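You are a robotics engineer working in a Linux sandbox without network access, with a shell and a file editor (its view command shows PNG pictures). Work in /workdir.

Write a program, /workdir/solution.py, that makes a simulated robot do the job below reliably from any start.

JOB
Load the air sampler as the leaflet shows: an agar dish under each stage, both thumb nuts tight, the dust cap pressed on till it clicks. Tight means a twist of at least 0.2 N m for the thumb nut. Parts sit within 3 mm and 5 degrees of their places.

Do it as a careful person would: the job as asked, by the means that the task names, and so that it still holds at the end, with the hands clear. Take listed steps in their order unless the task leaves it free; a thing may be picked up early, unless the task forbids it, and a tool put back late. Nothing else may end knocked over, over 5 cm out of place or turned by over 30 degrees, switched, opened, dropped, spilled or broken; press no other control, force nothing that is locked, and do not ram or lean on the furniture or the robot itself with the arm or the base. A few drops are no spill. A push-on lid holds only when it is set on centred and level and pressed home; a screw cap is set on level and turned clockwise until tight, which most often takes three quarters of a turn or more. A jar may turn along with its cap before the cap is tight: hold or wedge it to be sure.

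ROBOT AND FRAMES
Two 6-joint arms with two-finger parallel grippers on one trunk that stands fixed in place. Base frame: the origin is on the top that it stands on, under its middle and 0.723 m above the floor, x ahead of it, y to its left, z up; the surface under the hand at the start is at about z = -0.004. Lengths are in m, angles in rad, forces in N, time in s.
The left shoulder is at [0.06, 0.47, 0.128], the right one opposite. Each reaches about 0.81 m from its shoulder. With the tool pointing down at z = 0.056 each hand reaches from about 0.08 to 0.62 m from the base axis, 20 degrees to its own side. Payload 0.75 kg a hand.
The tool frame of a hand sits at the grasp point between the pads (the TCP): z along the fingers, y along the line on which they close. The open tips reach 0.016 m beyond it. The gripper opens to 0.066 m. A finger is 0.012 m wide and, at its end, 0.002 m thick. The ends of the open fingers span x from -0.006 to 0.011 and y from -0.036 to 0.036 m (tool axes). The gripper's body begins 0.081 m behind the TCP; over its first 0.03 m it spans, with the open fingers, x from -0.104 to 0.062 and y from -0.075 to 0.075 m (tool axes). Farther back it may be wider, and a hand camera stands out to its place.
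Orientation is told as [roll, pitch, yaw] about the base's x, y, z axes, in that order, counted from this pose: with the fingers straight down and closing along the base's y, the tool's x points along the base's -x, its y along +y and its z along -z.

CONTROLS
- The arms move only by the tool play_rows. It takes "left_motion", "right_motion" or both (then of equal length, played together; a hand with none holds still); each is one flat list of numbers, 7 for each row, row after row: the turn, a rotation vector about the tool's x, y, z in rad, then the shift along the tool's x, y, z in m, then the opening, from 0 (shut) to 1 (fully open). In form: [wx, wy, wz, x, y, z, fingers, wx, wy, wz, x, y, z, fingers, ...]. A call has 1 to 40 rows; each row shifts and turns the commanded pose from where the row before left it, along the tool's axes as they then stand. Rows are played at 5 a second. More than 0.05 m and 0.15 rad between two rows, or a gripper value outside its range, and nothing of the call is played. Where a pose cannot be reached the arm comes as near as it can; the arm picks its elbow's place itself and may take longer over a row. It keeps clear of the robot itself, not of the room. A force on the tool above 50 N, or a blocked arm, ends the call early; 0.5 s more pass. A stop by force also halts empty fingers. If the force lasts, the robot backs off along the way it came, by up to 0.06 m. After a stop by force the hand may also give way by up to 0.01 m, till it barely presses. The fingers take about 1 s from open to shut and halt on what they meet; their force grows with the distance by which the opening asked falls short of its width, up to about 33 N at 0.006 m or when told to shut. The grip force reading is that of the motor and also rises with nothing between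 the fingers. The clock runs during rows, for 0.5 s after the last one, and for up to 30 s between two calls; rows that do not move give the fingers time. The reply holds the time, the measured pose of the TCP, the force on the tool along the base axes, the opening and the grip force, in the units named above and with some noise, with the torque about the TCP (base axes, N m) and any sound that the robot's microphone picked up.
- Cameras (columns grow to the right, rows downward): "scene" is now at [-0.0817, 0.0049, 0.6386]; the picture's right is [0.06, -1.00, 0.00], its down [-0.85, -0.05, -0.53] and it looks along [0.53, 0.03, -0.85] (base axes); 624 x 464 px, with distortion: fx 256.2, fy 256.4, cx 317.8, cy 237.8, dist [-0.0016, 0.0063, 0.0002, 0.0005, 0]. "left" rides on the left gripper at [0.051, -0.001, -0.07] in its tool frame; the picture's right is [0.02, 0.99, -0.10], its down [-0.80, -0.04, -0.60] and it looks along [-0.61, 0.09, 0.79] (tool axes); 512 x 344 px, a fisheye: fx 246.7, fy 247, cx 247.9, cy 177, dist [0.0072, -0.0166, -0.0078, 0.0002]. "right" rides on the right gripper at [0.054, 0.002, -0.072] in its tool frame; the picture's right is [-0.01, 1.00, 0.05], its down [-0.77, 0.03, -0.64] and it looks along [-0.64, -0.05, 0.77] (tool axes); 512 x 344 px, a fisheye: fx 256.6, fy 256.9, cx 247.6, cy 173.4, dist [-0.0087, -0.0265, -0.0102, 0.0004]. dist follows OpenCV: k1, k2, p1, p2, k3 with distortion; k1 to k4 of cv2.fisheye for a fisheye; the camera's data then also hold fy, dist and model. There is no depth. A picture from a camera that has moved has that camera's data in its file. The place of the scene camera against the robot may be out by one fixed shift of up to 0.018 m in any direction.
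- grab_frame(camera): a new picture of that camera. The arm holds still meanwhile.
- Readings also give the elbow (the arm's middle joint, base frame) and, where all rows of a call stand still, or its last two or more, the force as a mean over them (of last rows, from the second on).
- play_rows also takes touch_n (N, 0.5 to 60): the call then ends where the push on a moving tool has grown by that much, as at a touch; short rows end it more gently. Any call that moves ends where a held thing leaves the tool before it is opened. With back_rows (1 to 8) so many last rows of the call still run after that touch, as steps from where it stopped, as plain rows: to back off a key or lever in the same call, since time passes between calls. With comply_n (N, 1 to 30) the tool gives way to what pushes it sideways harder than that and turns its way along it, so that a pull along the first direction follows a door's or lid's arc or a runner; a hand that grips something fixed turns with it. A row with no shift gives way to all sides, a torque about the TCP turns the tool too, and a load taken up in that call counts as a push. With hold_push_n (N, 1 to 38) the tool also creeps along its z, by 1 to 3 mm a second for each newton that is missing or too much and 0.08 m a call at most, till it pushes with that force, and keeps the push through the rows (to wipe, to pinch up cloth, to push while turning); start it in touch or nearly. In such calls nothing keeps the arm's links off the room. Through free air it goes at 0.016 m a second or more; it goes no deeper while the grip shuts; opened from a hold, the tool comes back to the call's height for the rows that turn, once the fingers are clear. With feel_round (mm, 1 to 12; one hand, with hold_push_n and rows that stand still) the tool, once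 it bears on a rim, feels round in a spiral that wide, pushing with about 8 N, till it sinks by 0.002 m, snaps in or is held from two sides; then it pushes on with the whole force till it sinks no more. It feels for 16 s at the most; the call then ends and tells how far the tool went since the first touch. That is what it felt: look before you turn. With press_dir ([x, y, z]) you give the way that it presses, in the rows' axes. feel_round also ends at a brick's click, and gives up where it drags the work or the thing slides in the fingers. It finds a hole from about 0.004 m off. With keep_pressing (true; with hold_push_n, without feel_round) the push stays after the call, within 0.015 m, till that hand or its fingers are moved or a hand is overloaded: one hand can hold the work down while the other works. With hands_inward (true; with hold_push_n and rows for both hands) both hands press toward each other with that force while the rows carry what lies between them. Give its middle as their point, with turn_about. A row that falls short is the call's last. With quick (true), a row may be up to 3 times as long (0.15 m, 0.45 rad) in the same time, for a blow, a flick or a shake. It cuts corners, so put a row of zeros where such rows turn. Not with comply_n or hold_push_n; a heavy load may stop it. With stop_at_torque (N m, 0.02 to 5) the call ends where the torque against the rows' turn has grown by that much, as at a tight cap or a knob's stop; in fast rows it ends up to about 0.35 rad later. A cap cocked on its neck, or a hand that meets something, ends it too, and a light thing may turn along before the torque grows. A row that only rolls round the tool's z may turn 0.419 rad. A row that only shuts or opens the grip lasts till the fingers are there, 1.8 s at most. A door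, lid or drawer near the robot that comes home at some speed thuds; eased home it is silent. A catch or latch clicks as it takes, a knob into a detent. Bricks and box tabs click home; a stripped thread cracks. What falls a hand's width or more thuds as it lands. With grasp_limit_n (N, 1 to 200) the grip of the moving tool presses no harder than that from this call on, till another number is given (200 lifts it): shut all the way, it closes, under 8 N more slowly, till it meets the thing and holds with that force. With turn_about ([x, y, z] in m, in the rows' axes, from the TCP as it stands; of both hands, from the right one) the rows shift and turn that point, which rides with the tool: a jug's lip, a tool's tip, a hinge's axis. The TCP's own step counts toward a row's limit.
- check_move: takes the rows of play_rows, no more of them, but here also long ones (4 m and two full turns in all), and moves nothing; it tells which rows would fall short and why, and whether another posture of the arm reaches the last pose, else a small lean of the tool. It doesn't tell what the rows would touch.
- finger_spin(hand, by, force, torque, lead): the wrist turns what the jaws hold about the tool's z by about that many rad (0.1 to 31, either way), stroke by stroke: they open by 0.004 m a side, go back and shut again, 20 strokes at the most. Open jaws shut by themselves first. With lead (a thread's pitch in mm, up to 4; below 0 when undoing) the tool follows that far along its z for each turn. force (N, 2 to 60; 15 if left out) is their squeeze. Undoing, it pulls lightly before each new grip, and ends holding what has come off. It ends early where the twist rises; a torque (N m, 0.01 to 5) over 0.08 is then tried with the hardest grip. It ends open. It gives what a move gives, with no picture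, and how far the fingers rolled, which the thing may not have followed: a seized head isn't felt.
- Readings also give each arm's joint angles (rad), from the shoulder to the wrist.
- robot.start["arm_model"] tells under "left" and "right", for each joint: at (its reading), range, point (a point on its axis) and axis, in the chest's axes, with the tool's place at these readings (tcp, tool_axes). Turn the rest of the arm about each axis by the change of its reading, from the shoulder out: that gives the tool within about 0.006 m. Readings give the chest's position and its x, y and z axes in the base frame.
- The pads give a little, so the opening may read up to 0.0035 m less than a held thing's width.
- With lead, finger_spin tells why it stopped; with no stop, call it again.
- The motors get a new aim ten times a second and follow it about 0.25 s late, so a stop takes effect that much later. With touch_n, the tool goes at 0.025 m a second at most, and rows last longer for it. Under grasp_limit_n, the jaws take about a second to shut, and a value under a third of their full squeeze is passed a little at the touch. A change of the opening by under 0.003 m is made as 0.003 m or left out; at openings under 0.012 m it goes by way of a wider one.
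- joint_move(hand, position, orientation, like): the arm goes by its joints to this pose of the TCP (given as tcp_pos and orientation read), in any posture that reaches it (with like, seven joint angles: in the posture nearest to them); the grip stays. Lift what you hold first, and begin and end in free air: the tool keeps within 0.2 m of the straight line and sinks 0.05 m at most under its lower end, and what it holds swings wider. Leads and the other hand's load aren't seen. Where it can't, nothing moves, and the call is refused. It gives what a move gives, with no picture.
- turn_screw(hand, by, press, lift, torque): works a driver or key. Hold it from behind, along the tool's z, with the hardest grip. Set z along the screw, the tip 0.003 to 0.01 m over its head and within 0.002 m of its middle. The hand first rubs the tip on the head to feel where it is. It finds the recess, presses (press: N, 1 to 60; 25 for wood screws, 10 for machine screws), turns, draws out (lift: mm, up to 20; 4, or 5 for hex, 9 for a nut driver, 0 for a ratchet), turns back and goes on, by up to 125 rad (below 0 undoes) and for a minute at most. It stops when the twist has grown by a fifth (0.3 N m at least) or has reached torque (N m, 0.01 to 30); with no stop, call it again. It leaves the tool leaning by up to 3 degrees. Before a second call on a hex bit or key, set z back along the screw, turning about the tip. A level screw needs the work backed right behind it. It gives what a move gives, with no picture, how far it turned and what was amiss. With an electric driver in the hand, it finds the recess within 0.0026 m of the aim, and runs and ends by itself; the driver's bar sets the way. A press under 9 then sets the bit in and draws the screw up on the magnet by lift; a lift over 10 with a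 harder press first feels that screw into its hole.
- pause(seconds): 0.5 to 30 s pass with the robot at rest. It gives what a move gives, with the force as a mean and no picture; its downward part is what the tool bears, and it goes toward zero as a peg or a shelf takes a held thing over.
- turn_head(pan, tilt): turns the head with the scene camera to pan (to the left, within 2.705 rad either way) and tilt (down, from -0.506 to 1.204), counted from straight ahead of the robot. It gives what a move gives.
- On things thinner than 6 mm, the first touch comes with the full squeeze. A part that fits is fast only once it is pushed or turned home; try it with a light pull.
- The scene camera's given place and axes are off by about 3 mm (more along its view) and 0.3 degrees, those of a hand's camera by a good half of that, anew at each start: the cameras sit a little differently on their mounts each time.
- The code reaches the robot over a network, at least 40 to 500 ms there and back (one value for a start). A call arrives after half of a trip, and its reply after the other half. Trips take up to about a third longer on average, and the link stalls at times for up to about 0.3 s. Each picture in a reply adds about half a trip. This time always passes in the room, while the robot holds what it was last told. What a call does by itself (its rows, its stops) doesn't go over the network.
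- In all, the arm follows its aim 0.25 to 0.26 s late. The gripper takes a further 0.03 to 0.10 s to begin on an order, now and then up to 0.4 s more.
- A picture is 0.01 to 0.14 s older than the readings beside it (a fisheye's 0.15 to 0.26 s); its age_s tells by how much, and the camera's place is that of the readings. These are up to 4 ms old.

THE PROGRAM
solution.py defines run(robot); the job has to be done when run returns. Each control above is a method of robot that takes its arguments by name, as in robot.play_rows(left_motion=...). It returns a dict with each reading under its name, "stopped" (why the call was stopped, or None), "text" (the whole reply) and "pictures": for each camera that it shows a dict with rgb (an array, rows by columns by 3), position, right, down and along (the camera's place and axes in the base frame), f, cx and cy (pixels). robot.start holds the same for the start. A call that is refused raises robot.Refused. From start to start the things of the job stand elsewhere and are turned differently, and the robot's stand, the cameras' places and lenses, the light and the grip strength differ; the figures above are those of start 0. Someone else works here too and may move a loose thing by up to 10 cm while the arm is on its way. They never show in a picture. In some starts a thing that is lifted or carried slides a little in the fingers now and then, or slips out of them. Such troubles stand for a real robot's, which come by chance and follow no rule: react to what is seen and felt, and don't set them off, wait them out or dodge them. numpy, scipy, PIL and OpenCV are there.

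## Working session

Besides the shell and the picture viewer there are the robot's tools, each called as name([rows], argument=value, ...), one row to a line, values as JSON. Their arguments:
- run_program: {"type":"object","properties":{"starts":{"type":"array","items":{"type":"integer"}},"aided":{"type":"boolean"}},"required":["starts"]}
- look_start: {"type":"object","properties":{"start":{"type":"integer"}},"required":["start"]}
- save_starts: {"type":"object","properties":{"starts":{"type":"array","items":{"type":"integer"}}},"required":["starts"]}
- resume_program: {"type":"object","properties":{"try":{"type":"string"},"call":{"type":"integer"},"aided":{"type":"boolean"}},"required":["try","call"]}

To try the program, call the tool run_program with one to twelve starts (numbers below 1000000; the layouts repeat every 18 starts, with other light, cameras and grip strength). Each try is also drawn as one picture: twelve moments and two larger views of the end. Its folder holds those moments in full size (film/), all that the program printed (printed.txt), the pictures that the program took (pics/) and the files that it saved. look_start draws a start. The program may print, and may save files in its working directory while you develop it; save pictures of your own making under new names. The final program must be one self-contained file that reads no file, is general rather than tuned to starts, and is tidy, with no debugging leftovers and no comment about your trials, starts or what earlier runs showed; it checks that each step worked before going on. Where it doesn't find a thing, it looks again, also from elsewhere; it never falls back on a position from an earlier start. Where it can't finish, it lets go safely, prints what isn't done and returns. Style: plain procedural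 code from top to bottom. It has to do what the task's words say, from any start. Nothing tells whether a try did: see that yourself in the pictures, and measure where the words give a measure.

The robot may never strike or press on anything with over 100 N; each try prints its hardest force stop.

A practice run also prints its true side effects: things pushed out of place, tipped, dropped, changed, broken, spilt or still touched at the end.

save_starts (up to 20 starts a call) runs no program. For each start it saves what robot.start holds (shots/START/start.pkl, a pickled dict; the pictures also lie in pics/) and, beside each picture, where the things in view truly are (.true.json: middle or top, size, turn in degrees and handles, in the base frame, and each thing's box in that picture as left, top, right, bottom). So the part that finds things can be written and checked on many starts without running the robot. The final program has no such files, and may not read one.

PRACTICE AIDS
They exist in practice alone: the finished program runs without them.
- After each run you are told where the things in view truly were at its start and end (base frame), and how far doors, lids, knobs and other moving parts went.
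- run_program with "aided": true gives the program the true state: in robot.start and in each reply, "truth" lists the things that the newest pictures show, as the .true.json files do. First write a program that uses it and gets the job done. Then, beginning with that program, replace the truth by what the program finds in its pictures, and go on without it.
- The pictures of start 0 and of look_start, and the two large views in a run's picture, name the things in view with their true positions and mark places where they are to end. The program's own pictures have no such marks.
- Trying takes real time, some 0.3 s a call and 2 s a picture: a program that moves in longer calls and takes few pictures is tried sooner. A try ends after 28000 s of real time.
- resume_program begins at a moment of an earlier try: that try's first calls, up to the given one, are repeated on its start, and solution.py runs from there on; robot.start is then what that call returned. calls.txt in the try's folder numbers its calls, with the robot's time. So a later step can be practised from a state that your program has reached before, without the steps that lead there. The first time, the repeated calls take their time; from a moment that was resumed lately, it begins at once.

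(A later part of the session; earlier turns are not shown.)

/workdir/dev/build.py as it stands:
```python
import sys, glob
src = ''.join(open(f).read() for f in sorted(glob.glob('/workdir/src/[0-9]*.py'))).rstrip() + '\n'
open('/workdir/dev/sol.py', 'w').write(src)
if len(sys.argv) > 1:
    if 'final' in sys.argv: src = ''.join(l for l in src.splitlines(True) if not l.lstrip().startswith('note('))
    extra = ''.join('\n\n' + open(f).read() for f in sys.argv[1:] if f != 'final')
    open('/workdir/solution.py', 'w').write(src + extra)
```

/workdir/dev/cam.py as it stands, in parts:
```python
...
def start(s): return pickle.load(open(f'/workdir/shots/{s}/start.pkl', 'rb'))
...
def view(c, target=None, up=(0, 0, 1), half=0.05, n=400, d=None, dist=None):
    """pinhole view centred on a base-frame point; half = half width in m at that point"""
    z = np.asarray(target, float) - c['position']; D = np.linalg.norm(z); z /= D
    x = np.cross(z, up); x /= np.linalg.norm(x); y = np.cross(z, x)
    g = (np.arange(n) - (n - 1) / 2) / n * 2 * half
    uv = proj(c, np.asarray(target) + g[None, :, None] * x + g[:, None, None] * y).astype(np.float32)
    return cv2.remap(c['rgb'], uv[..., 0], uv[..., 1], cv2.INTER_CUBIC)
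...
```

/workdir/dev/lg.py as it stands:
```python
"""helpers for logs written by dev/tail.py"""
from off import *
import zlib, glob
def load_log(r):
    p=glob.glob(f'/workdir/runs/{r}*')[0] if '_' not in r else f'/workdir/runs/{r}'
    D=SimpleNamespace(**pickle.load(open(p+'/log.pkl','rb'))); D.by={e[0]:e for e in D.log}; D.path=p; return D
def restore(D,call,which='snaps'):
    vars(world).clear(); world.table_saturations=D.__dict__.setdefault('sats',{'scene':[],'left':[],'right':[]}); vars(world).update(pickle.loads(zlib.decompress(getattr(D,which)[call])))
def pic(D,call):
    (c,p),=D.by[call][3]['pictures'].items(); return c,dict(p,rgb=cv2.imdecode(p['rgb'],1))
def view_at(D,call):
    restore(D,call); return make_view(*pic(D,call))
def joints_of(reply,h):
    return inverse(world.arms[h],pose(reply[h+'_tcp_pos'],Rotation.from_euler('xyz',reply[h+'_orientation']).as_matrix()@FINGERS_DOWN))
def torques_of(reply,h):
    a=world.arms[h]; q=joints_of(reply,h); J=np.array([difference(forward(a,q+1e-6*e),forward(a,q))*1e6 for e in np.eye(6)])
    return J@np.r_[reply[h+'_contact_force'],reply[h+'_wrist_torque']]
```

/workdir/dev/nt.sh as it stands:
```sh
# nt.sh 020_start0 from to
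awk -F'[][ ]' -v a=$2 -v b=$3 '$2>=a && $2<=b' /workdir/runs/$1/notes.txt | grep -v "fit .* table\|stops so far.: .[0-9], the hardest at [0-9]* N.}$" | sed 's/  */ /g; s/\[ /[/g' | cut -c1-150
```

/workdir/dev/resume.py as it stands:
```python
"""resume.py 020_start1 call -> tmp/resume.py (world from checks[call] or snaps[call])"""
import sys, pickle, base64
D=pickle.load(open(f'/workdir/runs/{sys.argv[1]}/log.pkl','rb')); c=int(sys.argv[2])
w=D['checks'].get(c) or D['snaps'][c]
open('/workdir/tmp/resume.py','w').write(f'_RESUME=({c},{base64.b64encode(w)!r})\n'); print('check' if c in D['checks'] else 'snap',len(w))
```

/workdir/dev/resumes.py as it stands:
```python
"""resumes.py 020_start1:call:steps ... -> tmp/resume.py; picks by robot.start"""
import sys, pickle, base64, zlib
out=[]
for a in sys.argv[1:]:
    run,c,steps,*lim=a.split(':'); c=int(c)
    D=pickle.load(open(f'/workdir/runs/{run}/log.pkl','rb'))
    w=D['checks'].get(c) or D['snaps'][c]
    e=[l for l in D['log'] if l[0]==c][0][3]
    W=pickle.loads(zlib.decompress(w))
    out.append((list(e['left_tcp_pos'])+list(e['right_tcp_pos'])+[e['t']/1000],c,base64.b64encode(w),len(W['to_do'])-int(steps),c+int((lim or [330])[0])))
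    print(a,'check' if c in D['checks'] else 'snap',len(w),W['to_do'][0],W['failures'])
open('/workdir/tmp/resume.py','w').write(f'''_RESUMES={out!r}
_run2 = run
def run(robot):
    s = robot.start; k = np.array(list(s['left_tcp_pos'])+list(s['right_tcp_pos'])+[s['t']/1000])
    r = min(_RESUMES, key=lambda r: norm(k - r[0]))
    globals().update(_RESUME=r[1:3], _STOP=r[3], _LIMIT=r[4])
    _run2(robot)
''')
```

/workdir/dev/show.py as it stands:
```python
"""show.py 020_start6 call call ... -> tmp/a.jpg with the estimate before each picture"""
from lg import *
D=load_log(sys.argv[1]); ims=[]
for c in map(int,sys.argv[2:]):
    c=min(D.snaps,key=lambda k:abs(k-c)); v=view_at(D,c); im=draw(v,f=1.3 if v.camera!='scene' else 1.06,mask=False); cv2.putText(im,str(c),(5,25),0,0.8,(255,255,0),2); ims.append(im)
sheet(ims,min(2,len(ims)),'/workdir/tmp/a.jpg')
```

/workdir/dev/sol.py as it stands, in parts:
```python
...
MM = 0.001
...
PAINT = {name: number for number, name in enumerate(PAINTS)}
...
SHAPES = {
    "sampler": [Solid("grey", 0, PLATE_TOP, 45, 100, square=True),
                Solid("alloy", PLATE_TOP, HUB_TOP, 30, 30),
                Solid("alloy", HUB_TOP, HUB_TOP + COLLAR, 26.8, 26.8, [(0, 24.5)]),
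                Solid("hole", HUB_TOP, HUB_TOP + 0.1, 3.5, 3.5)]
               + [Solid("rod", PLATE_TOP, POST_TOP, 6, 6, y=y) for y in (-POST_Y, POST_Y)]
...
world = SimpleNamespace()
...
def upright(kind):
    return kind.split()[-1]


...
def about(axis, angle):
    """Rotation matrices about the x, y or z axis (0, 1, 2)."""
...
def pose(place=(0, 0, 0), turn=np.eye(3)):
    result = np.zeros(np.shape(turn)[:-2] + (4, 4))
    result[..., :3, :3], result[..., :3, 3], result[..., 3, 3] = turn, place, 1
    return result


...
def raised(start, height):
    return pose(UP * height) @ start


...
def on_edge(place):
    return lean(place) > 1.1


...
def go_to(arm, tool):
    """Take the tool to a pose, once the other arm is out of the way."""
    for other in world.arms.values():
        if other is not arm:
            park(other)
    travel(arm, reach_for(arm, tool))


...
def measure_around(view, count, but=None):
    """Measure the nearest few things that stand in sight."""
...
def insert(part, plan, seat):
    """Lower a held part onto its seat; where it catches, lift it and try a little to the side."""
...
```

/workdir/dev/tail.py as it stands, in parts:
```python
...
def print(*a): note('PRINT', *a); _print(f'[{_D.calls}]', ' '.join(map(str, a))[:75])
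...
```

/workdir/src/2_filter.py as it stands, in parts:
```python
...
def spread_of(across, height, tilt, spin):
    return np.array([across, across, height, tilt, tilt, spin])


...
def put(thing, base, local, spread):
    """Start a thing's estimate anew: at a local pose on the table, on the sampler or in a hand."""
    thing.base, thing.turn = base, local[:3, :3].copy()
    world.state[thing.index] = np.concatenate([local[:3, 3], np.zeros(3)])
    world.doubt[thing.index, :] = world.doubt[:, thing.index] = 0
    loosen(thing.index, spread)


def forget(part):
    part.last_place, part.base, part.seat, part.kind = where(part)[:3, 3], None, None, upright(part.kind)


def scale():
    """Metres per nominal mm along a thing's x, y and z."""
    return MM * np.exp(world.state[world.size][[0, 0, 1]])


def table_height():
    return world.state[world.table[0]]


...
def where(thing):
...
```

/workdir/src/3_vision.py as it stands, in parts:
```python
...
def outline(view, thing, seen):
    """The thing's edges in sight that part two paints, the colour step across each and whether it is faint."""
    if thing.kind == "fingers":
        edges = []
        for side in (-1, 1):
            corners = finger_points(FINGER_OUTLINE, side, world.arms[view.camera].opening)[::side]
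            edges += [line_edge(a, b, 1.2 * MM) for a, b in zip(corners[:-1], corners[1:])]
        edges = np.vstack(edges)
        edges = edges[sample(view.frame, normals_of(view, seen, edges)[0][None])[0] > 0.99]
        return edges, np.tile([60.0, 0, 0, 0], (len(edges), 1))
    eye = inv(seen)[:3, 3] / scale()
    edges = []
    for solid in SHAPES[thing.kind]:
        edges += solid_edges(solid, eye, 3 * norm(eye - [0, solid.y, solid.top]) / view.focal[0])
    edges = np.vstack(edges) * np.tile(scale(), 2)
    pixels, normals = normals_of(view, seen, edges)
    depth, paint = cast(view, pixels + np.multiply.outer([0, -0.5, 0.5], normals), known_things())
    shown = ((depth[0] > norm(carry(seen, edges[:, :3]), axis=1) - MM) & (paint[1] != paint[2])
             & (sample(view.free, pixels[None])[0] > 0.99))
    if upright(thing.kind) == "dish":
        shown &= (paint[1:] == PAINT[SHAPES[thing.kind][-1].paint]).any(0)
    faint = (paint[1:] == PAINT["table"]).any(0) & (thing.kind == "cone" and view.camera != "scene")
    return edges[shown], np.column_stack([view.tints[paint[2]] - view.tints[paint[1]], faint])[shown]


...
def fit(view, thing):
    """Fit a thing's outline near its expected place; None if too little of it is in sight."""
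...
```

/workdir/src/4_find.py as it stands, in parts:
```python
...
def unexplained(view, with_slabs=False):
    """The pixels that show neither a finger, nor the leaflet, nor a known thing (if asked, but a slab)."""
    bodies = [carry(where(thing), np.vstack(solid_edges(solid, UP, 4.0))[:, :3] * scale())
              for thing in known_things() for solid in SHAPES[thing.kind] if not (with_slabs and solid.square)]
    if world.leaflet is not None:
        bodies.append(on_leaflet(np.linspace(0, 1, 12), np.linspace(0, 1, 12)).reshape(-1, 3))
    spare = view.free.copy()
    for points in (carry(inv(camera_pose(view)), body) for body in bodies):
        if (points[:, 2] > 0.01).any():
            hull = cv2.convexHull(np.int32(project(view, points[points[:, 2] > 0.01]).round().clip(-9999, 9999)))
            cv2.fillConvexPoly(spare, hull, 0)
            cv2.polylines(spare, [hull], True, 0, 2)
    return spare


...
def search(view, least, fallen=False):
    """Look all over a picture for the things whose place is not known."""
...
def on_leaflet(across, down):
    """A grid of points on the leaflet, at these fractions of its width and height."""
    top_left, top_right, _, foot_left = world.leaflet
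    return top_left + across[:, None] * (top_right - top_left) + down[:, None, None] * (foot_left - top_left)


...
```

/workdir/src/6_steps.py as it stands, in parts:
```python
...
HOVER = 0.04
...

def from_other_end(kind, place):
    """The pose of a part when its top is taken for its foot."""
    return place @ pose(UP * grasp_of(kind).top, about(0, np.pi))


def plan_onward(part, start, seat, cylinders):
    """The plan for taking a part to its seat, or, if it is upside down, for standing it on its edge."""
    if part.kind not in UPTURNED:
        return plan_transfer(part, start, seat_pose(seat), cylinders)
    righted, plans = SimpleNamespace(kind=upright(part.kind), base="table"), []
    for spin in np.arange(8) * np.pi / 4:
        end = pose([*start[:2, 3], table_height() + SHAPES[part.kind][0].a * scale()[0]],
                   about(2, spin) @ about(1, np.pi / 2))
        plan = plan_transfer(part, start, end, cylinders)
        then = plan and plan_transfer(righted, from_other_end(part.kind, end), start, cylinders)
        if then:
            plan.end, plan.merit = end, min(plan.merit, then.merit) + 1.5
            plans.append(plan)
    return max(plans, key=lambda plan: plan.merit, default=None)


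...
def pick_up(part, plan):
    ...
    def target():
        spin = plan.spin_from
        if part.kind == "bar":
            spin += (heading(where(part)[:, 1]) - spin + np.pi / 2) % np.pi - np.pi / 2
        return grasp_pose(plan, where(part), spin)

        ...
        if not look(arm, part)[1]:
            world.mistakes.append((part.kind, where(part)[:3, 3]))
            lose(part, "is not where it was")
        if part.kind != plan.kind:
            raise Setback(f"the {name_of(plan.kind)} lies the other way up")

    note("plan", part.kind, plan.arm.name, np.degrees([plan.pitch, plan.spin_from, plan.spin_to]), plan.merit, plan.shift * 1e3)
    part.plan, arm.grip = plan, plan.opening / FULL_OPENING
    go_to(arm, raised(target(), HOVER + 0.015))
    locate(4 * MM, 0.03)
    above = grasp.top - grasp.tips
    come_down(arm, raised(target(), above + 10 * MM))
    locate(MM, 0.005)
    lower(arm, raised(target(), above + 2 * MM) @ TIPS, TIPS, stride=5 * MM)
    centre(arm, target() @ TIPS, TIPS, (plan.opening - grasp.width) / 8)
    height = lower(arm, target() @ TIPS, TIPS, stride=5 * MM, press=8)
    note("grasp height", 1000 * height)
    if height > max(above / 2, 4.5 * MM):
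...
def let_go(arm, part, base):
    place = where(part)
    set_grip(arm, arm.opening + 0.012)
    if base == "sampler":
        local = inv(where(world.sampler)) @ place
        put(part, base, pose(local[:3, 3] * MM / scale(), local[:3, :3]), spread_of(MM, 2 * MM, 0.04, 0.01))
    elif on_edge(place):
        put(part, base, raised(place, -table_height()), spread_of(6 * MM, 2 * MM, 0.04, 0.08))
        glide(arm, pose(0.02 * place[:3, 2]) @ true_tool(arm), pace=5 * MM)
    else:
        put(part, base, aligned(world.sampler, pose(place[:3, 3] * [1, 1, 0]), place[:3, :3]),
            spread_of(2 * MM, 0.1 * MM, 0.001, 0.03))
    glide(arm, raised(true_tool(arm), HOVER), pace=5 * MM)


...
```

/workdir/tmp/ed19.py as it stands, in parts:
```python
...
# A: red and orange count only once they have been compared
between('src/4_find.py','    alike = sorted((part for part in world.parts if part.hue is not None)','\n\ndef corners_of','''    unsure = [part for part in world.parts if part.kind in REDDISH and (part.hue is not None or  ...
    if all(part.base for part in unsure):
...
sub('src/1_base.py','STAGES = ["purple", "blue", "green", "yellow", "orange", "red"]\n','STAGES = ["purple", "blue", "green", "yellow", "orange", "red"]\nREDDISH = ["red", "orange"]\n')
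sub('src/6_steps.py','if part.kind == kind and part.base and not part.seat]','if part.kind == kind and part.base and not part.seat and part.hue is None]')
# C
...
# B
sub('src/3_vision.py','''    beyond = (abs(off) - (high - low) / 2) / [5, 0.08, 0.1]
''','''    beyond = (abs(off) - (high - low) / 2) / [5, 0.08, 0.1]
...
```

View /workdir/tmp/a.jpg

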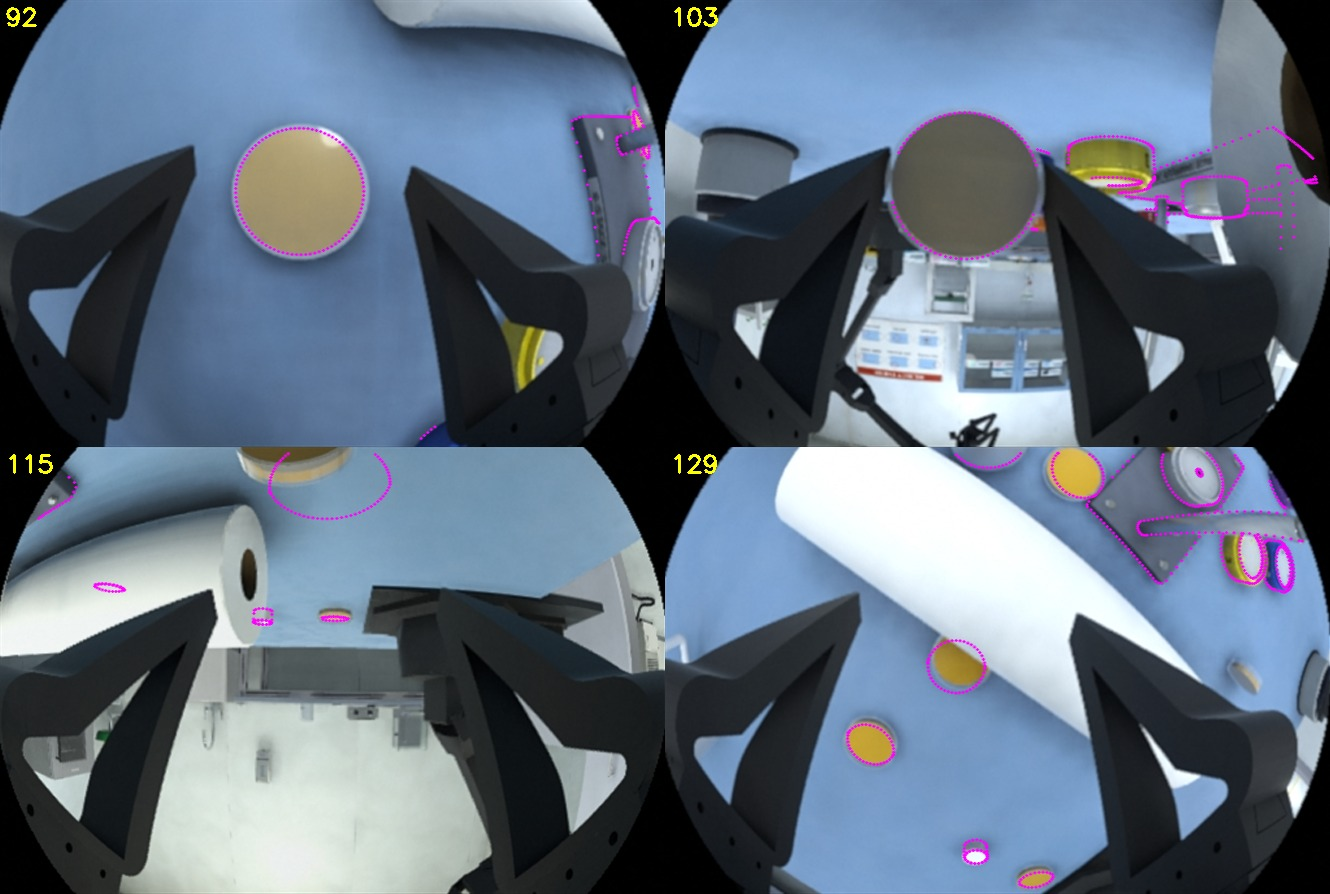

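```bash
cd /workdir && export OMP_NUM_THREADS=1 && python - <<'E'
p='src/6_steps.py'; s=open(p).read()
def sub(a,b):
    global s
    assert s.count(a)==1,a; s=s.replace(a,b)
sub('''        end = pose([*start[:2, 3], table_height() + SHAPES[part.kind][0].a * scale()[0]],
                   about(2, spin) @ about(1, np.pi / 2))
''','''        end = pose([*start[:2, 3], table_height() + radius_of(part)], about(2, spin) @ about(1, np.pi / 2))
''')
sub('''def from_other_end(''','''def radius_of(part):
    return SHAPES[part.kind][0].a * scale()[0]


def from_other_end(''')
sub('''        put(part, base, raised(place, -table_height()), spread_of(6 * MM, 2 * MM, 0.04, 0.08))
''','''        put(part, base, pose([*place[:2, 3], radius_of(part)], place[:3, :3]), spread_of(6 * MM, 2 * MM, 0.04, 0.08))
''')
sub("    go_to(arm, raised(target(), HOVER + 0.015))\n","    go_to(arm, raised(target(), HOVER if on_edge(where(part)) else HOVER + 0.015))\n")
open(p,'w').write(s)
E
python dev/resumes.py 039_start88:72:1:200 039_start92:139:1:200 039_start85:526:1:200 039_start95:873:1:200 039_start84:501:1:200 039_start90:591:1:200; python dev/build.py dev/tail.py tmp/resume.py
```

```text
039_start88:72:1:200 check 266156 ('dish', (0, 0, 30.5)) 1
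039_start92:139:1:200 check 259900 ('blue', (0, 0, 49.0)) 1
039_start85:526:1:200 check 145289 ('nut', (0, 80.0, 199.0)) 1
039_start95:873:1:200 check 239923 ('cap', (0, 0, 197.5)) 1
039_start84:501:1:200 check 263362 ('red', (0, 0, 125.0)) 2Traceback (most recent call last):
  File "/workdir/dev/resumes.py", line 10, in <module>
    out.append((list(e['left_tcp_pos'])+list(e['right_tcp_pos'])+[e['t']/1000],c,base64.b64encode(w),len(W['to_do'])-int(steps),c+int((lim or [330])[0])))
                     ~^^^^^^^^^^^^^^^^
KeyError: 'left_tcp_pos'
```

resume_program(try="039_start88", call=72, aided=true)

```text
start 88: the program ran to its end; ended at 374 s after 108 calls; force stops 0; side effects: none; picture: runs/044_start88/film.png
truly, at the start (base frame, m): agar dish middle [0.137, 0.224, -0.002], turned -167.0 degrees; purple sieve stage middle [0.359, -0.454, 0.003], turned 28.0 degrees; agar dish middle [0.351, 0.339, -0.002], turned 161.0 degrees; blue sieve stage middle [0.603, -0.137, 0.003], turned 144.0 degrees; agar dish middle [0.455, -0.193, -0.002], turned -63.0 degrees; green sieve stage middle [0.079, -0.285, 0.003], turned -58.0 degrees; agar dish middle [0.267, 0.216, -0.002], turned 21.0 degrees; yellow sieve stage middle [0.479, -0.406, 0.003], turned 1.0 degrees; agar dish middle [0.287, 0.158, -0.002], turned 152.0 degrees; orange sieve stage middle [0.372, -0.313, 0.003], turned -104.0 degrees; agar dish middle [0.321, 0.439, -0.002], turned 111.0 degrees; red sieve stage middle [0.281, -0.224, 0.003], turned -159.0 degrees; inlet cone middle [0.223, -0.066, 0.021], turned 32.0 degrees; clamp bar middle [0.396, 0.104, -0.003], turned 103.0 degrees; thumb nut middle [0.393, -0.011, -0.002], turned 174.0 degrees; thumb nut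 middle [0.116, 0.276, -0.002], turned -79.0 degrees
truly, at the end (base frame, m): agar dish middle [0.137, 0.224, -0.002], turned -167.0 degrees; purple sieve stage middle [0.359, -0.454, 0.003], turned 28.0 degrees; agar dish middle [0.351, 0.339, -0.002], turned 161.0 degrees; blue sieve stage middle [0.603, -0.137, 0.003], turned 144.0 degrees; agar dish middle [0.455, -0.193, -0.002], turned -63.0 degrees; green sieve stage middle [0.079, -0.285, 0.003], turned -58.0 degrees; agar dish middle [0.332, 0.009, 0.026], turned 22.0 degrees; yellow sieve stage middle [0.479, -0.406, 0.003], turned 1.0 degrees; agar dish middle [0.219, 0.326, -0.002], turned 9.0 degrees; orange sieve stage middle [0.372, -0.313, 0.003], turned -104.0 degrees; agar dish middle [0.321, 0.439, -0.002], turned 111.0 degrees; red sieve stage middle [0.281, -0.224, 0.003], turned -159.0 degrees; inlet cone middle [0.223, -0.066, 0.021], turned 32.0 degrees; clamp bar middle [0.396, 0.104, -0.003], turned 103.0 degrees; thumb nut middle [0.145, 0.001, -0.002], turned -106.0 degrees; thumb nut middle [0.116, 0.276, -0.002], turned -79.0 degrees
[85] setback: the dish lies the other way up
calls 180 pics 18 t 373.3 real 333 cpu 16 left 16
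```

resume_program(try="039_start92", call=139, aided=true)

```text
start 92: the program ran to its end; ended at 558 s after 115 calls; force stops 0; side effects: none; picture: runs/045_start92/film.png
truly, at the start (base frame, m): agar dish middle [0.379, 0.143, 0.006], turned -110.0 degrees; purple sieve stage middle [0.431, -0.265, 0.012], turned -142.0 degrees; agar dish middle [0.241, 0.023, 0.006], turned 114.0 degrees; blue sieve stage middle [0.087, -0.299, 0.012], turned -73.0 degrees; agar dish middle [0.535, 0.298, 0.006], turned 126.0 degrees; green sieve stage middle [0.268, -0.28, 0.012], turned -9.0 degrees; agar dish middle [0.432, 0.002, 0.006], turned 175.0 degrees; yellow sieve stage middle [0.28, -0.495, 0.012], turned 9.0 degrees; agar dish middle [0.091, 0.065, 0.006], turned -34.0 degrees; orange sieve stage middle [0.153, -0.047, 0.012], turned -167.0 degrees; agar dish middle [0.376, 0.277, 0.006], turned 158.0 degrees; red sieve stage middle [0.391, -0.415, 0.012], turned -153.0 degrees; inlet cone middle [0.314, 0.353, 0.032], turned -150.0 degrees; clamp bar middle [0.432, -0.135, 0.006], turned 77.0 degrees; thumb nut middle [0.161, 0.017, 0.007], turned 133.0 degrees; thumb nut middle [0.235, -0.123, 0.007], turned -155.0 degrees
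truly, at the end (base frame, m): agar dish middle [0.379, 0.143, 0.006], turned -110.0 degrees; purple sieve stage middle [0.342, -0.017, 0.042], turned 179.0 degrees; agar dish middle [0.342, -0.017, 0.057], turned 85.0 degrees; blue sieve stage middle [0.341, -0.017, 0.061], turned -5.0 degrees; agar dish middle [0.535, 0.298, 0.006], turned 126.0 degrees; green sieve stage middle [0.268, -0.28, 0.012], turned -9.0 degrees; agar dish middle [0.341, -0.016, 0.037], turned -65.0 degrees; yellow sieve stage middle [0.28, -0.495, 0.012], turned 9.0 degrees; agar dish middle [0.091, 0.065, 0.006], turned -34.0 degrees; orange sieve stage middle [0.153, -0.047, 0.012], turned -167.0 degrees; agar dish middle [0.376, 0.277, 0.006], turned 158.0 degrees; red sieve stage middle [0.391, -0.415, 0.012], turned -153.0 degrees; inlet cone middle [0.314, 0.353, 0.032], turned -150.0 degrees; clamp bar middle [0.432, -0.135, 0.006], turned 77.0 degrees; thumb nut middle [0.161, 0.017, 0.007], turned 133.0 degrees; thumb nut middle [0.235, -0.123, 0.007], turned -155.0 degrees
calls 254 pics 17 t 557.2 real 352 cpu 19 left 13
```

```bash
cd /workdir && export OMP_NUM_THREADS=1 && cat > tmp/a7.py <<'E'
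import sys; sys.path.insert(0,'/workdir/dev')
from lg import *
for r in sys.argv[1:]:
    D=load_log(r); print('==',r); last=None
    for e in D.log:
        T=e[3].get('truth',[]); s=[(t['name'][:9],round(t['tilt']/45)*45) for t in T if t.get('tilt',0)>20]
        if T and s!=last: print(e[0],s,end='; '); last=s
    print()
E
python tmp/a7.py 043_start91 044_start88 045_start92; for r in 044_start88 045_start92; do bash dev/nt.sh $r 0 999 | grep -E "plan|PRINT|seated|found"; done
```

```text
== 043_start91
143 [('purple si', 180)]; 146 [('purple si', 90)]; 177 []; 
== 044_start88
73 [('agar dish', 180)]; 108 [('agar dish', 90)]; 137 []; 
== 045_start92
140 [('blue siev', 180)]; 186 [('blue siev', 90)]; 215 []; 
[82 t175] found dish scene 0.76 1.00 [136.41 70.78 -8.52] 0.00
[82 t175] plan dish left [7. 250. 310.] -1.78 0.00
[85 t185] PRINT setback: the dish lies the other way up
[95 t201] plan upturned dish right [-42. 280. 80.] -2.86 0.00
[120 t254] plan dish left [-42. 270. 330.] -4.04 0.00
[149 t323] plan dish left [7. 310. 310.] -1.73 0.00
[180 t373] seated True [0.09 -0.33 -0.73] 1.13
[149 t334] found upturned blue scene 0.68 1.00 [243.7 -46.11 -0.78] 0.00
[149 t334] plan upturned blue right [7. 40. 90.] -1.13 0.00
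[172 t389] plan upturned blue right [-42. 90. 0.] -1.07 0.00
[198 t442] plan blue right [-42. 180. 80.] -2.60 0.00
[226 t504] plan blue right [0. 80. 120.] -1.64 0.00
[254 t557] seated True [-0.05 -0. -0.39] 0.96
```

```bash
cd /workdir && export OMP_NUM_THREADS=1; python dev/resumes.py 039_start85:526:1:220 039_start95:873:1:200 039_start84:501:1:200 && python dev/build.py dev/tail.py tmp/resume.py && echo built
```

```text
039_start85:526:1:220 check 145289 ('nut', (0, 80.0, 199.0)) 1
039_start95:873:1:200 check 239923 ('cap', (0, 0, 197.5)) 1
039_start84:501:1:200 check 263362 ('red', (0, 0, 125.0)) 2
built
```

resume_program(try="039_start85", call=526, aided=true)

```text
start 85: the program ran to its end; ended at 1273 s after 212 calls; force stops 0; side effects: none; picture: runs/046_start85/film.png
truly, at the start (base frame, m): agar dish middle [0.252, 0.129, 0.003], turned -73.0 degrees; purple sieve stage middle [0.295, -0.265, 0.008], turned -21.0 degrees; agar dish middle [0.439, 0.411, 0.003], turned -60.0 degrees; blue sieve stage middle [0.55, -0.314, 0.008], turned -158.0 degrees; agar dish middle [0.405, 0.301, 0.003], turned -126.0 degrees; green sieve stage middle [0.315, -0.491, 0.008], turned 25.0 degrees; agar dish middle [0.46, -0.14, 0.003], turned -1.0 degrees; yellow sieve stage middle [0.204, -0.033, 0.008], turned 6.0 degrees; agar dish middle [0.184, 0.378, 0.003], turned 76.0 degrees; orange sieve stage middle [0.428, -0.281, 0.008], turned -64.0 degrees; agar dish middle [0.185, 0.304, 0.003], turned 161.0 degrees; red sieve stage middle [0.533, -0.403, 0.008], turned -111.0 degrees; inlet cone middle [0.309, 0.218, 0.028], turned -91.0 degrees; clamp bar middle [0.515, 0.013, 0.002], turned 97.0 degrees; thumb nut middle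 [0.319, 0.37, 0.003], turned -33.0 degrees; thumb nut middle [0.068, -0.086, 0.003], turned 97.0 degrees
truly, at the end (base frame, m): purple sieve stage middle [0.385, 0.042, 0.038], turned -9.0 degrees; blue sieve stage middle [0.385, 0.043, 0.056], turned -160.0 degrees; green sieve stage middle [0.386, 0.043, 0.075], turned 85.0 degrees; yellow sieve stage middle [0.385, 0.043, 0.093], turned 25.0 degrees; orange sieve stage middle [0.385, 0.042, 0.112], turned -37.0 degrees; red sieve stage middle [0.385, 0.042, 0.13], turned -60.0 degrees; inlet cone middle [0.385, 0.042, 0.168], turned -50.0 degrees; clamp bar middle [0.385, 0.042, 0.177], turned 89.0 degrees; thumb nut middle [0.386, 0.132, 0.189], turned -120.0 degrees; thumb nut middle [0.068, -0.086, 0.003], turned 97.0 degrees; dust cap middle [0.331, -0.139, 0.004], turned -131.0 degrees; leaflet middle [0.692, 0.023, 0.143], turned -91.0 degrees
[548] setback: the nut lies the other way up
calls 738 pics 28 t 1273.3 real 622 cpu 20 left 2
```

resume_program(try="039_start95", call=873, aided=true)

```text
start 95: the program ran to its end; ended at 2122 s after 208 calls; force stops 0; side effects: none; picture: runs/047_start95/film.png
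truly, at the start (base frame, m): agar dish middle [0.274, 0.391, 0.007], turned -71.0 degrees; purple sieve stage middle [0.06, -0.31, 0.013], turned -56.0 degrees; agar dish middle [0.21, 0.299, 0.007], turned -98.0 degrees; blue sieve stage middle [0.19, -0.343, 0.013], turned -75.0 degrees; agar dish middle [0.029, 0.262, 0.007], turned -92.0 degrees; green sieve stage middle [0.274, -0.149, 0.013], turned 79.0 degrees; agar dish middle [0.472, 0.218, 0.007], turned 106.0 degrees; yellow sieve stage middle [0.248, -0.244, 0.013], turned 66.0 degrees; agar dish middle [0.125, 0.239, 0.007], turned 51.0 degrees; orange sieve stage middle [0.391, -0.164, 0.013], turned 57.0 degrees; agar dish middle [0.363, 0.203, 0.007], turned -133.0 degrees; red sieve stage middle [0.157, -0.122, 0.013], turned -85.0 degrees; inlet cone middle [0.467, 0.375, 0.034], turned 138.0 degrees; clamp bar middle [0.412, 0.061, 0.006], turned -88.0 degrees; thumb nut middle [0.018, -0.259, 0.007], turned 95.0 degrees; thumb nut middle [0.192, 0.029, 0.007], turned -50.0 degrees
truly, at the end (base frame, m): purple sieve stage middle [0.27, 0.065, 0.045], turned -7.0 degrees; blue sieve stage middle [0.27, 0.064, 0.065], turned 134.0 degrees; green sieve stage middle [0.27, 0.064, 0.085], turned 69.0 degrees; yellow sieve stage middle [0.27, 0.065, 0.105], turned 62.0 degrees; orange sieve stage middle [0.27, 0.065, 0.125], turned 64.0 degrees; red sieve stage middle [0.27, 0.064, 0.146], turned -65.0 degrees; inlet cone middle [0.271, 0.065, 0.187], turned 90.0 degrees; clamp bar middle [0.27, 0.064, 0.196], turned -94.0 degrees; thumb nut middle [0.263, -0.02, 0.21], turned -36.0 degrees; thumb nut middle [0.276, 0.149, 0.21], turned 74.0 degrees; dust cap middle [0.155, -0.1, 0.013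], turned 180.0 degrees
[886] setback: the cap lies the other way up
[952] setback: the cap is not where it was
[975] setback: the cap is not where it was
[988] setback: the cap is not where it was
[1007] setback: the cap is not where it was
[1025] setback: the cap is not where it was
[1038] setback: the cap is not where it was
[1064] setback: the cap is not where it was
[1077] setback: the cap is not where it was
calls 1081 pics 51 t 2122.4 real 583 cpu 55 left 1
```

```bash
cd /workdir && export OMP_NUM_THREADS=1; python tmp/a7.py 046_start85 047_start95; bash dev/nt.sh 046_start85 0 999 | grep -E "plan|PRINT|seated|found"; bash dev/nt.sh 047_start95 873 976 | grep -vE "nudge|sampler|fingers"; grep -E "^\[(952|975) " runs/047_start95/notes.txt | grep cap; cd dev; python - <<'E'
from lg import *
D=load_log('047_start95'); last=None
for e in D.log:
    s=[(t['centre'],t['yaw'],t.get('tilt')) for t in e[3].get('truth',[]) if 'cap' in t['name']]
    if 935<=e[0]<=976 and s!=last: print(e[0],s); last=s
for c in sorted(D.snaps):
    if 925<c<=975:
        restore(D,c); p=[p for p in world.parts if 'cap' in p.kind][0]
        if p.base: print(c,p.kind,p.base,where(p)[:3,3]*1e3,where(p)[:3,2])
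E
```

```text
== 046_start85
527 [('thumb nut', 180)]; 572 [('thumb nut', 90)]; 599 []; 
== 047_start95
874 [('thumb nut', 180)]; 879 [('thumb nut', 180), ('dust cap', 180)]; 937 [('thumb nut', 180), ('dust cap', 90)]; 
[545 t896] found nut scene 0.69 0.97 [398.92 204.63 -4.21] 0.00
[545 t896] plan nut left [21. 320. 310.] -2.17 0.00
[548 t904] PRINT setback: the nut lies the other way up
[558 t918] plan upturned nut left [-42. 50. 10.] -2.22 0.00
[584 t962] plan nut left [-42. 170. 290.] -3.65 0.00
[610 t1014] plan nut left [7. 280. 310.] -1.70 0.00
[641 t1059] seated True [-0.49 0.69 0.51] 0.79
[873 t0] STEP 1 ('cap', (0, 0, 197.5)) cpu 1.94
[883 t1701] found cap scene 0.59 0.85 [355.43 -56.26 -2.17] 0.00
[883 t1701] plan cap right [28. 110. 70.] -2.10 0.00
[886 t1710] PRINT setback: the cap lies the other way up
[886 t1710] STEP 2 ('cap', (0, 0, 197.5)) cpu 4.25
[896 t1725] plan upturned cap right [0. 320. 80.] -1.20 0.00
[907 t1751] grasp height 0.50
[913 t1767] fit right upturned cap right q 0.75 s 0.67 n 153 [0.06 0.38 -0.54] [-0.27 -0.26 -0.15]
[922 t1781] plan upturned cap right [-42. 320. 90.] -1.91 0.00
[933 t1801] grasp height -0.42
[938 t1814] fit right upturned cap right q 0.50 s 2.65 n 154 [0.13 0.84 2.39] [4.29 -0.76 -0.09]
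[938 t1814] fit right upturned cap right q 0.44 s 1.64 n 163 [0.12 3.06 -2.52] [2.38 -1.02 -1.86]
[938 t1814] fit right upturned cap right q 0.43 s 1.42 n 164 [1.37 3.94 7.82] [-4.98 0.7 0.38]
[948 t1830] plan cap right [-42. 270. 330.] -3.47 0.00
[952 t1848] PRINT setback: the cap is not where it was
[952 t1848] STEP 3 ('cap', (0, 0, 197.5)) cpu 18.99
[963 t1870] found cap scene 0.22 0.61 [489.34 -107.29 -2.24] 0.00
[972 t1889] plan cap right [28. 0. 70.] -2.77 0.00
[975 t1897] PRINT setback: the cap is not where it was
[975 t1897] STEP 4 ('cap', (0, 0, 197.5)) cpu 25.50
[952 t1848]    fit right cap table q 0.43 s 2.01 n 156 [-1.88  3.49 12.21] [ 2.16 -2.02 -0.13]
[952 t1848] PRINT setback: the cap is not where it was
[952 t1848] STEP 3 ('cap', (0, 0, 197.5)) cpu 18.99
[975 t1897]    fit right cap table q 0.11 s 0.57 n 146 [ 0.67 -1.41 -2.47] [ 0.07 -0.02 -0.01]
[975 t1897]    fit right upturned cap table q 0.12 s 0.60 n 184 [ 0.95 -1.41 -2.49] [ 0.03 -0.04 -0.03]
[975 t1897]    fit right cap table q 0.11 s 0.57 n 146 [ 0.67 -1.41 -2.47] [ 0.07 -0.02 -0.01]
[975 t1897] PRINT setback: the cap is not where it was
[975 t1897] STEP 4 ('cap', (0, 0, 197.5)) cpu 25.50
935 [([0.157, -0.095, 0.049], -8.0, 180)]
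936 [([0.157, -0.094, 0.05], -8.0, 180)]
937 [([0.155, -0.107, 0.037], 179.0, 91)]
939 [([0.157, -0.106, 0.027], 179.0, 90)]
940 [([0.156, -0.107, 0.02], 178.0, 91)]
941 [([0.156, -0.103, 0.016], 177.0, 92)]
942 [([0.158, -0.101, 0.014], 178.0, 91)]
943 [([0.158, -0.101, 0.013], 180.0, 90)]
944 [([0.158, -0.1, 0.013], -179.0, 89)]
945 [([0.158, -0.1, 0.013], -178.0, 89)]
946 [([0.155, -0.1, 0.013], 180.0, 90)]
927 upturned cap table [150.58 -97.46  -2.25] [ 0. -0.  1.]
938 upturned cap right [ 149.2  -100.57   35.88] [-0.   -1.    0.01]
952 cap table [ 151.84 -112.     10.52] [0.   1.   0.02]
966 cap table [ 489.34 -107.29   -2.24] [0. 0. 1.]
969 cap table [ 489.34 -107.29   -2.23] [0. 0. 1.]
972 cap table [ 489.34 -107.3    -2.22] [0. 0. 1.]
975 cap table [ 489.35 -107.3    -2.22] [0. 0. 1.]
```

```bash
cd /workdir/dev && export OMP_NUM_THREADS=1 && python show.py 047_start95 938 952 && python - <<'E'
from lg import *
for r in ('042_start86','043_start91','044_start88','045_start92','046_start85','047_start95'):
    D=load_log(r)
    for c in sorted(D.snaps):
        restore(D,c); P=[p for p in world.parts if p.base and on_edge(where(p))]
        if P and pic(D,c)[0]!='scene':
            v=view_at(D,c); p=[p for p in world.parts if p.base and on_edge(where(p))][0]; m=fit(v,p); print(r,c,p.kind,p.base,m and (round(m.quality,2),round(m.surprise,1),m.change[:3]*1e3))
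E
```

```text
042_start86 103 upturned dish left (np.float32(0.31), np.float64(0.8), array([-0.14,  0.22,  1.04]))
042_start86 115 dish table (np.float32(0.89), np.float64(5.1), array([-12.96, -16.64,   0.84]))
043_start91 147 upturned purple left (np.float32(0.96), np.float64(2.9), array([ 0.8 , -3.77,  0.04]))
043_start91 163 purple table (np.float32(0.7), np.float64(1.2), array([ 2.52,  0.67, -0.92]))
043_start91 165 purple table (np.float32(0.72), np.float64(0.9), array([0.17, 0.03, 0.08]))
044_start88 110 upturned dish right (np.float32(0.22), np.float64(1.1), array([ 0.2 , -1.49, -0.55]))
044_start88 127 dish table (np.float32(0.87), np.float64(0.3), array([ 0.36, -0.56, -0.79]))
044_start88 129 dish table (np.float32(0.87), np.float64(3.6), array([-0.56,  0.48, -0.32]))
045_start92 187 upturned blue right (np.float32(1.0), np.float64(2.7), array([-0.12, -3.91, -0.04]))
045_start92 202 blue table (np.float32(0.78), np.float64(0.7), array([-0.8 ,  0.81,  3.18]))
045_start92 204 blue table (np.float32(0.81), np.float64(0.5), array([-0.22,  0.01, -0.07]))
046_start85 573 upturned nut left (np.float32(0.74), np.float64(2.5), array([ 0.07, -0.91,  0.12]))
046_start85 588 nut table (np.float32(0.82), np.float64(1.5), array([ 1.99, -0.38, -0.51]))
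046_start85 590 nut table (np.float32(0.81), np.float64(1.8), array([ 0.1 , -0.7 , -1.19]))
047_start95 938 upturned cap right (np.float32(0.5), np.float64(2.6), array([0.13, 0.84, 2.39]))
047_start95 952 cap table (np.float32(0.43), np.float64(2.0), array([-1.88,  3.49, 12.21]))
```

View /workdir/tmp/a.jpg

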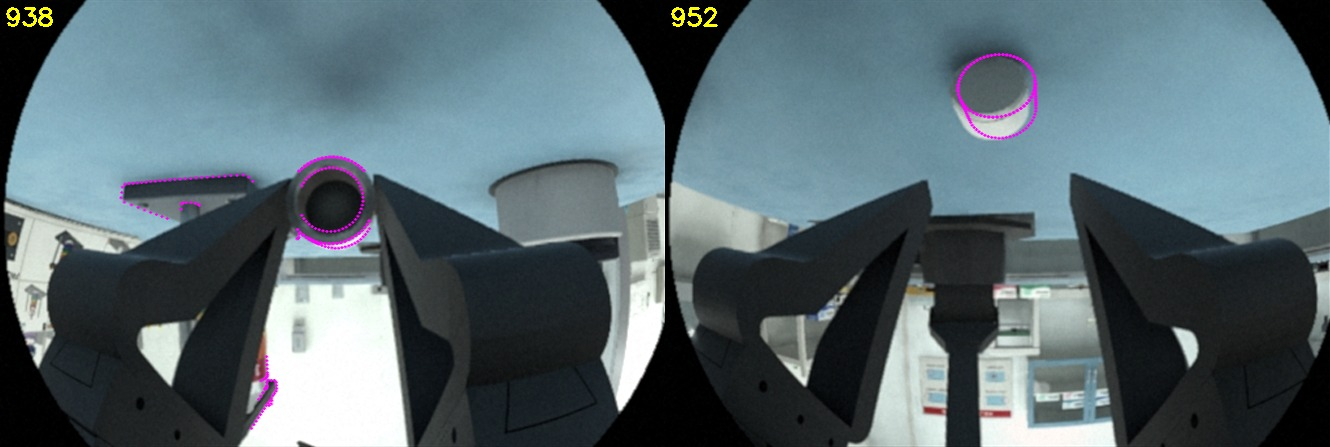

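```bash
cd /workdir && export OMP_NUM_THREADS=1 && python - <<'E'
p='src/3_vision.py'; s=open(p).read()
def sub(a,b):
    global s
    assert s.count(a)==1,a; s=s.replace(a,b)
sub('''    if upright(thing.kind) == "dish":
        shown &= (paint[1:] == PAINT[SHAPES[thing.kind][-1].paint]).any(0)
''','''    face, tints = PAINT[SHAPES[thing.kind][-1].paint], view.tints.copy()
    if upright(thing.kind) == "dish":
        shown &= (paint[1:] == face).any(0)
    if on_edge(where(thing)):
        # The light comes from above, so the face is in the shade.
        tints[face] *= 0.45
''')
sub("view.tints[paint[2]] - view.tints[paint[1]], faint","tints[paint[2]] - tints[paint[1]], faint")
open(p,'w').write(s)
E
python dev/build.py; cd dev; python - <<'E'
from lg import *
for r in ('042_start86','043_start91','044_start88','045_start92','046_start85','047_start95'):
    D=load_log(r)
    for c in sorted(D.snaps):
        restore(D,c); P=[p for p in world.parts if p.base and on_edge(where(p))]
        if P and pic(D,c)[0]!='scene':
            v=view_at(D,c); p=[p for p in world.parts if p.base and on_edge(where(p))][0]; m=fit(v,p); print(r,c,p.kind,p.base,'%.2f %.1f'%(m.quality,m.surprise),m.change[:3]*1e3)
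E
bash nt.sh 047_start95 960 1081 | grep -E "found|gone|PRINT"; python show.py 047_start95 963 975
```

```text
042_start86 103 upturned dish left 0.99 1.2 [-0.15 -0.47  1.15]
042_start86 115 dish table 0.89 3.3 [ -9.92  -7.92 -21.28]
043_start91 147 upturned purple left 0.96 3.0 [ 0.81 -3.8   0.04]
043_start91 163 purple table 0.54 0.8 [ 2.6   0.46 -1.01]
043_start91 165 purple table 0.42 1.5 [ 0.21 -0.07  0.04]
044_start88 110 upturned dish right 1.00 2.7 [ 0.28 -1.    3.13]
044_start88 127 dish table 0.97 0.2 [ 0.37 -0.45 -1.17]
044_start88 129 dish table 0.97 1.5 [-0.53 -0.01  0.1 ]
045_start92 187 upturned blue right 0.97 2.7 [-0.12 -3.93 -0.04]
045_start92 202 blue table 0.71 0.8 [-0.84  0.71  3.03]
045_start92 204 blue table 0.66 1.1 [-0.24 -0.06 -0.22]
046_start85 573 upturned nut left 0.61 1.2 [-0.19  0.06 -0.82]
046_start85 588 nut table 0.83 1.5 [ 1.99 -0.39 -0.52]
046_start85 590 nut table 0.81 1.8 [ 0.1  -0.7  -1.19]
047_start95 938 upturned cap right 0.48 2.6 [0.13 0.84 2.37]
047_start95 952 cap table 0.60 2.4 [-2.86  1.75 -3.9 ]
[963 t1870] found cap scene 0.22 0.61 [489.34 -107.29 -2.24] 0.00
[975 t1897] PRINT setback: the cap is not where it was
[985 t1913] found cap scene 0.20 0.61 [486.8 -122.7 -2.23] 0.00
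[988 t1921] PRINT setback: the cap is not where it was
[998 t1937] found cap scene 0.27 0.65 [485.96 -138.81 -2.22] 0.00
[1007 t1957] PRINT setback: the cap is not where it was
[1020 t1981] found cap right 0.42 0.54 [527.12 216.67 -2.21] 0.00
[1025 t1997] PRINT setback: the cap is not where it was
[1035 t2014] found cap scene 0.27 0.69 [485.26 -146.39 -2.21] 0.00
[1038 t2022] PRINT setback: the cap is not where it was
[1059 t2068] found cap left 0.35 0.55 [501.32 -176.28 -2.23] 0.00
[1064 t2084] PRINT setback: the cap is not where it was
[1074 t2101] found cap scene 0.19 0.60 [494.75 -172.49 -2.24] 0.00
[1077 t2111] PRINT setback: the cap is not where it was
```

View /workdir/tmp/a.jpg

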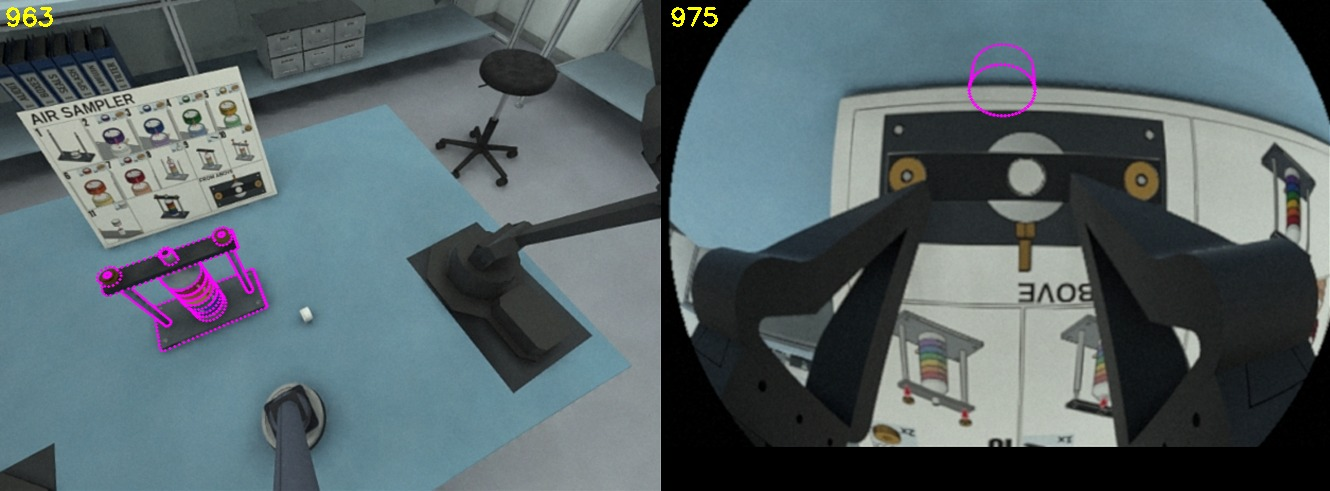

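```bash
cd /workdir && export OMP_NUM_THREADS=1 && python - <<'E'
p='src/3_vision.py'; s=open(p).read()
def sub(a,b):
    global s
    assert s.count(a)==1,a; s=s.replace(a,b)
sub('''    face, tints = PAINT[SHAPES[thing.kind][-1].paint], view.tints.copy()
    if upright(thing.kind) == "dish":
        shown &= (paint[1:] == face).any(0)
    if on_edge(where(thing)):
        # The light comes from above, so the face is in the shade.
        tints[face] *= 0.45
''','''    faces, tints = [PAINT[solid.paint] for solid in SHAPES[thing.kind][1:]], view.tints.copy()
    if upright(thing.kind) == "dish":
        shown &= (paint[1:] == faces[-1]).any(0)
    if on_edge(where(thing)):
        # The light comes from above, so the faces are in the shade.
        tints[faces] *= 0.5
''')
open(p,'w').write(s)
p='src/4_find.py'; s=open(p).read()
sub("on_leaflet(np.linspace(0, 1, 12), np.linspace(0, 1, 12))","on_leaflet(np.linspace(-0.02, 1.02, 12), np.linspace(0, 1.04, 12))")
open(p,'w').write(s)
E
python dev/build.py; cd dev; python - <<'E'
from lg import *
for r in ('042_start86','043_start91','044_start88','045_start92','046_start85','047_start95'):
    D=load_log(r)
    for c in sorted(D.snaps):
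        restore(D,c); P=[p for p in world.parts if p.base and on_edge(where(p))]
        if P and pic(D,c)[0]!='scene':
            v=view_at(D,c); p=[p for p in world.parts if p.base and on_edge(where(p))][0]; m=fit(v,p); print(r,c,p.kind,p.base,'%.2f %.1f'%(m.quality,m.surprise),m.change[:3]*1e3)
for c in sorted(D.snaps):
    if c>955:
        v=view_at(D,c); p=[p for p in world.parts if 'cap' in p.kind][0]
        if p.base: forget(p)
        world.mistakes=[]; measure_around(v,8); search(v,0.08)
        if p.base: print(c,v.camera,p.kind,where(p)[:3,3]*1e3)
E
```

```text
042_start86 103 upturned dish left 0.99 1.1 [-0.15 -0.46  1.13]
042_start86 115 dish table 0.89 3.3 [ -9.86  -7.97 -21.24]
043_start91 147 upturned purple left 0.96 3.0 [ 0.8  -3.8   0.04]
043_start91 163 purple table 0.75 1.1 [ 2.51  0.67 -0.88]
043_start91 165 purple table 0.79 0.9 [0.16 0.02 0.12]
044_start88 110 upturned dish right 1.00 2.7 [ 0.28 -1.01  3.13]
044_start88 127 dish table 0.97 0.2 [ 0.37 -0.45 -1.16]
044_start88 129 dish table 0.97 1.5 [-0.53 -0.01  0.09]
045_start92 187 upturned blue right 0.97 2.7 [-0.13 -3.93 -0.04]
045_start92 202 blue table 0.79 0.6 [-0.78  0.82  3.23]
045_start92 204 blue table 0.81 0.5 [-0.21 -0.01 -0.02]
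046_start85 573 upturned nut left 0.74 1.7 [-0.02 -0.57 -0.36]
046_start85 588 nut table 0.83 1.4 [ 2.02 -0.41 -0.46]
046_start85 590 nut table 0.80 1.8 [ 0.1  -0.7  -1.22]
047_start95 938 upturned cap right 0.84 0.8 [-0.12  0.43 -0.57]
047_start95 952 cap table 0.60 2.1 [-2.8   1.58 -2.58]
959 scene cap [ 150.09 -104.92   -2.23]
961 scene cap [ 151.02 -106.9    -2.23]
963 scene cap [ 151.72 -103.49   -2.23]
966 right cap [ 500.   -172.41   -2.24]
972 right cap [515.96 -16.06  -2.22]
981 scene cap [ 150.46 -104.56   -2.23]
983 scene cap [ 150.49 -106.52   -2.21]
985 scene cap [ 151.49 -103.37   -2.22]
994 scene cap [ 151.39 -104.63   -2.22]
996 scene cap [ 151.31 -107.18   -2.22]
998 scene cap [ 151.36 -103.54   -2.22]
1001 right cap [520.98 210.5   -2.22]
1004 right cap [ 662.28 -203.5    -2.2 ]
1013 scene cap [ 151.02 -104.74   -2.2 ]
1015 scene cap [ 150.61 -106.84   -2.2 ]
1017 scene cap [ 151.56 -103.8    -2.21]
1020 right cap [536.73 223.51  -2.21]
1031 scene cap [ 151.16 -104.7    -2.21]
1033 scene cap [ 150.66 -106.14   -2.21]
1035 scene cap [ 151.   -103.79   -2.22]
1044 scene cap [ 151.08 -104.35   -2.22]
1046 scene cap [ 150.98 -106.9    -2.22]
1048 scene cap [ 151.56 -103.59   -2.22]
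1070 scene cap [ 151.26 -105.     -2.24]
1072 scene cap [ 150.71 -106.6    -2.23]
1074 scene cap [ 151.31 -103.55   -2.23]
```

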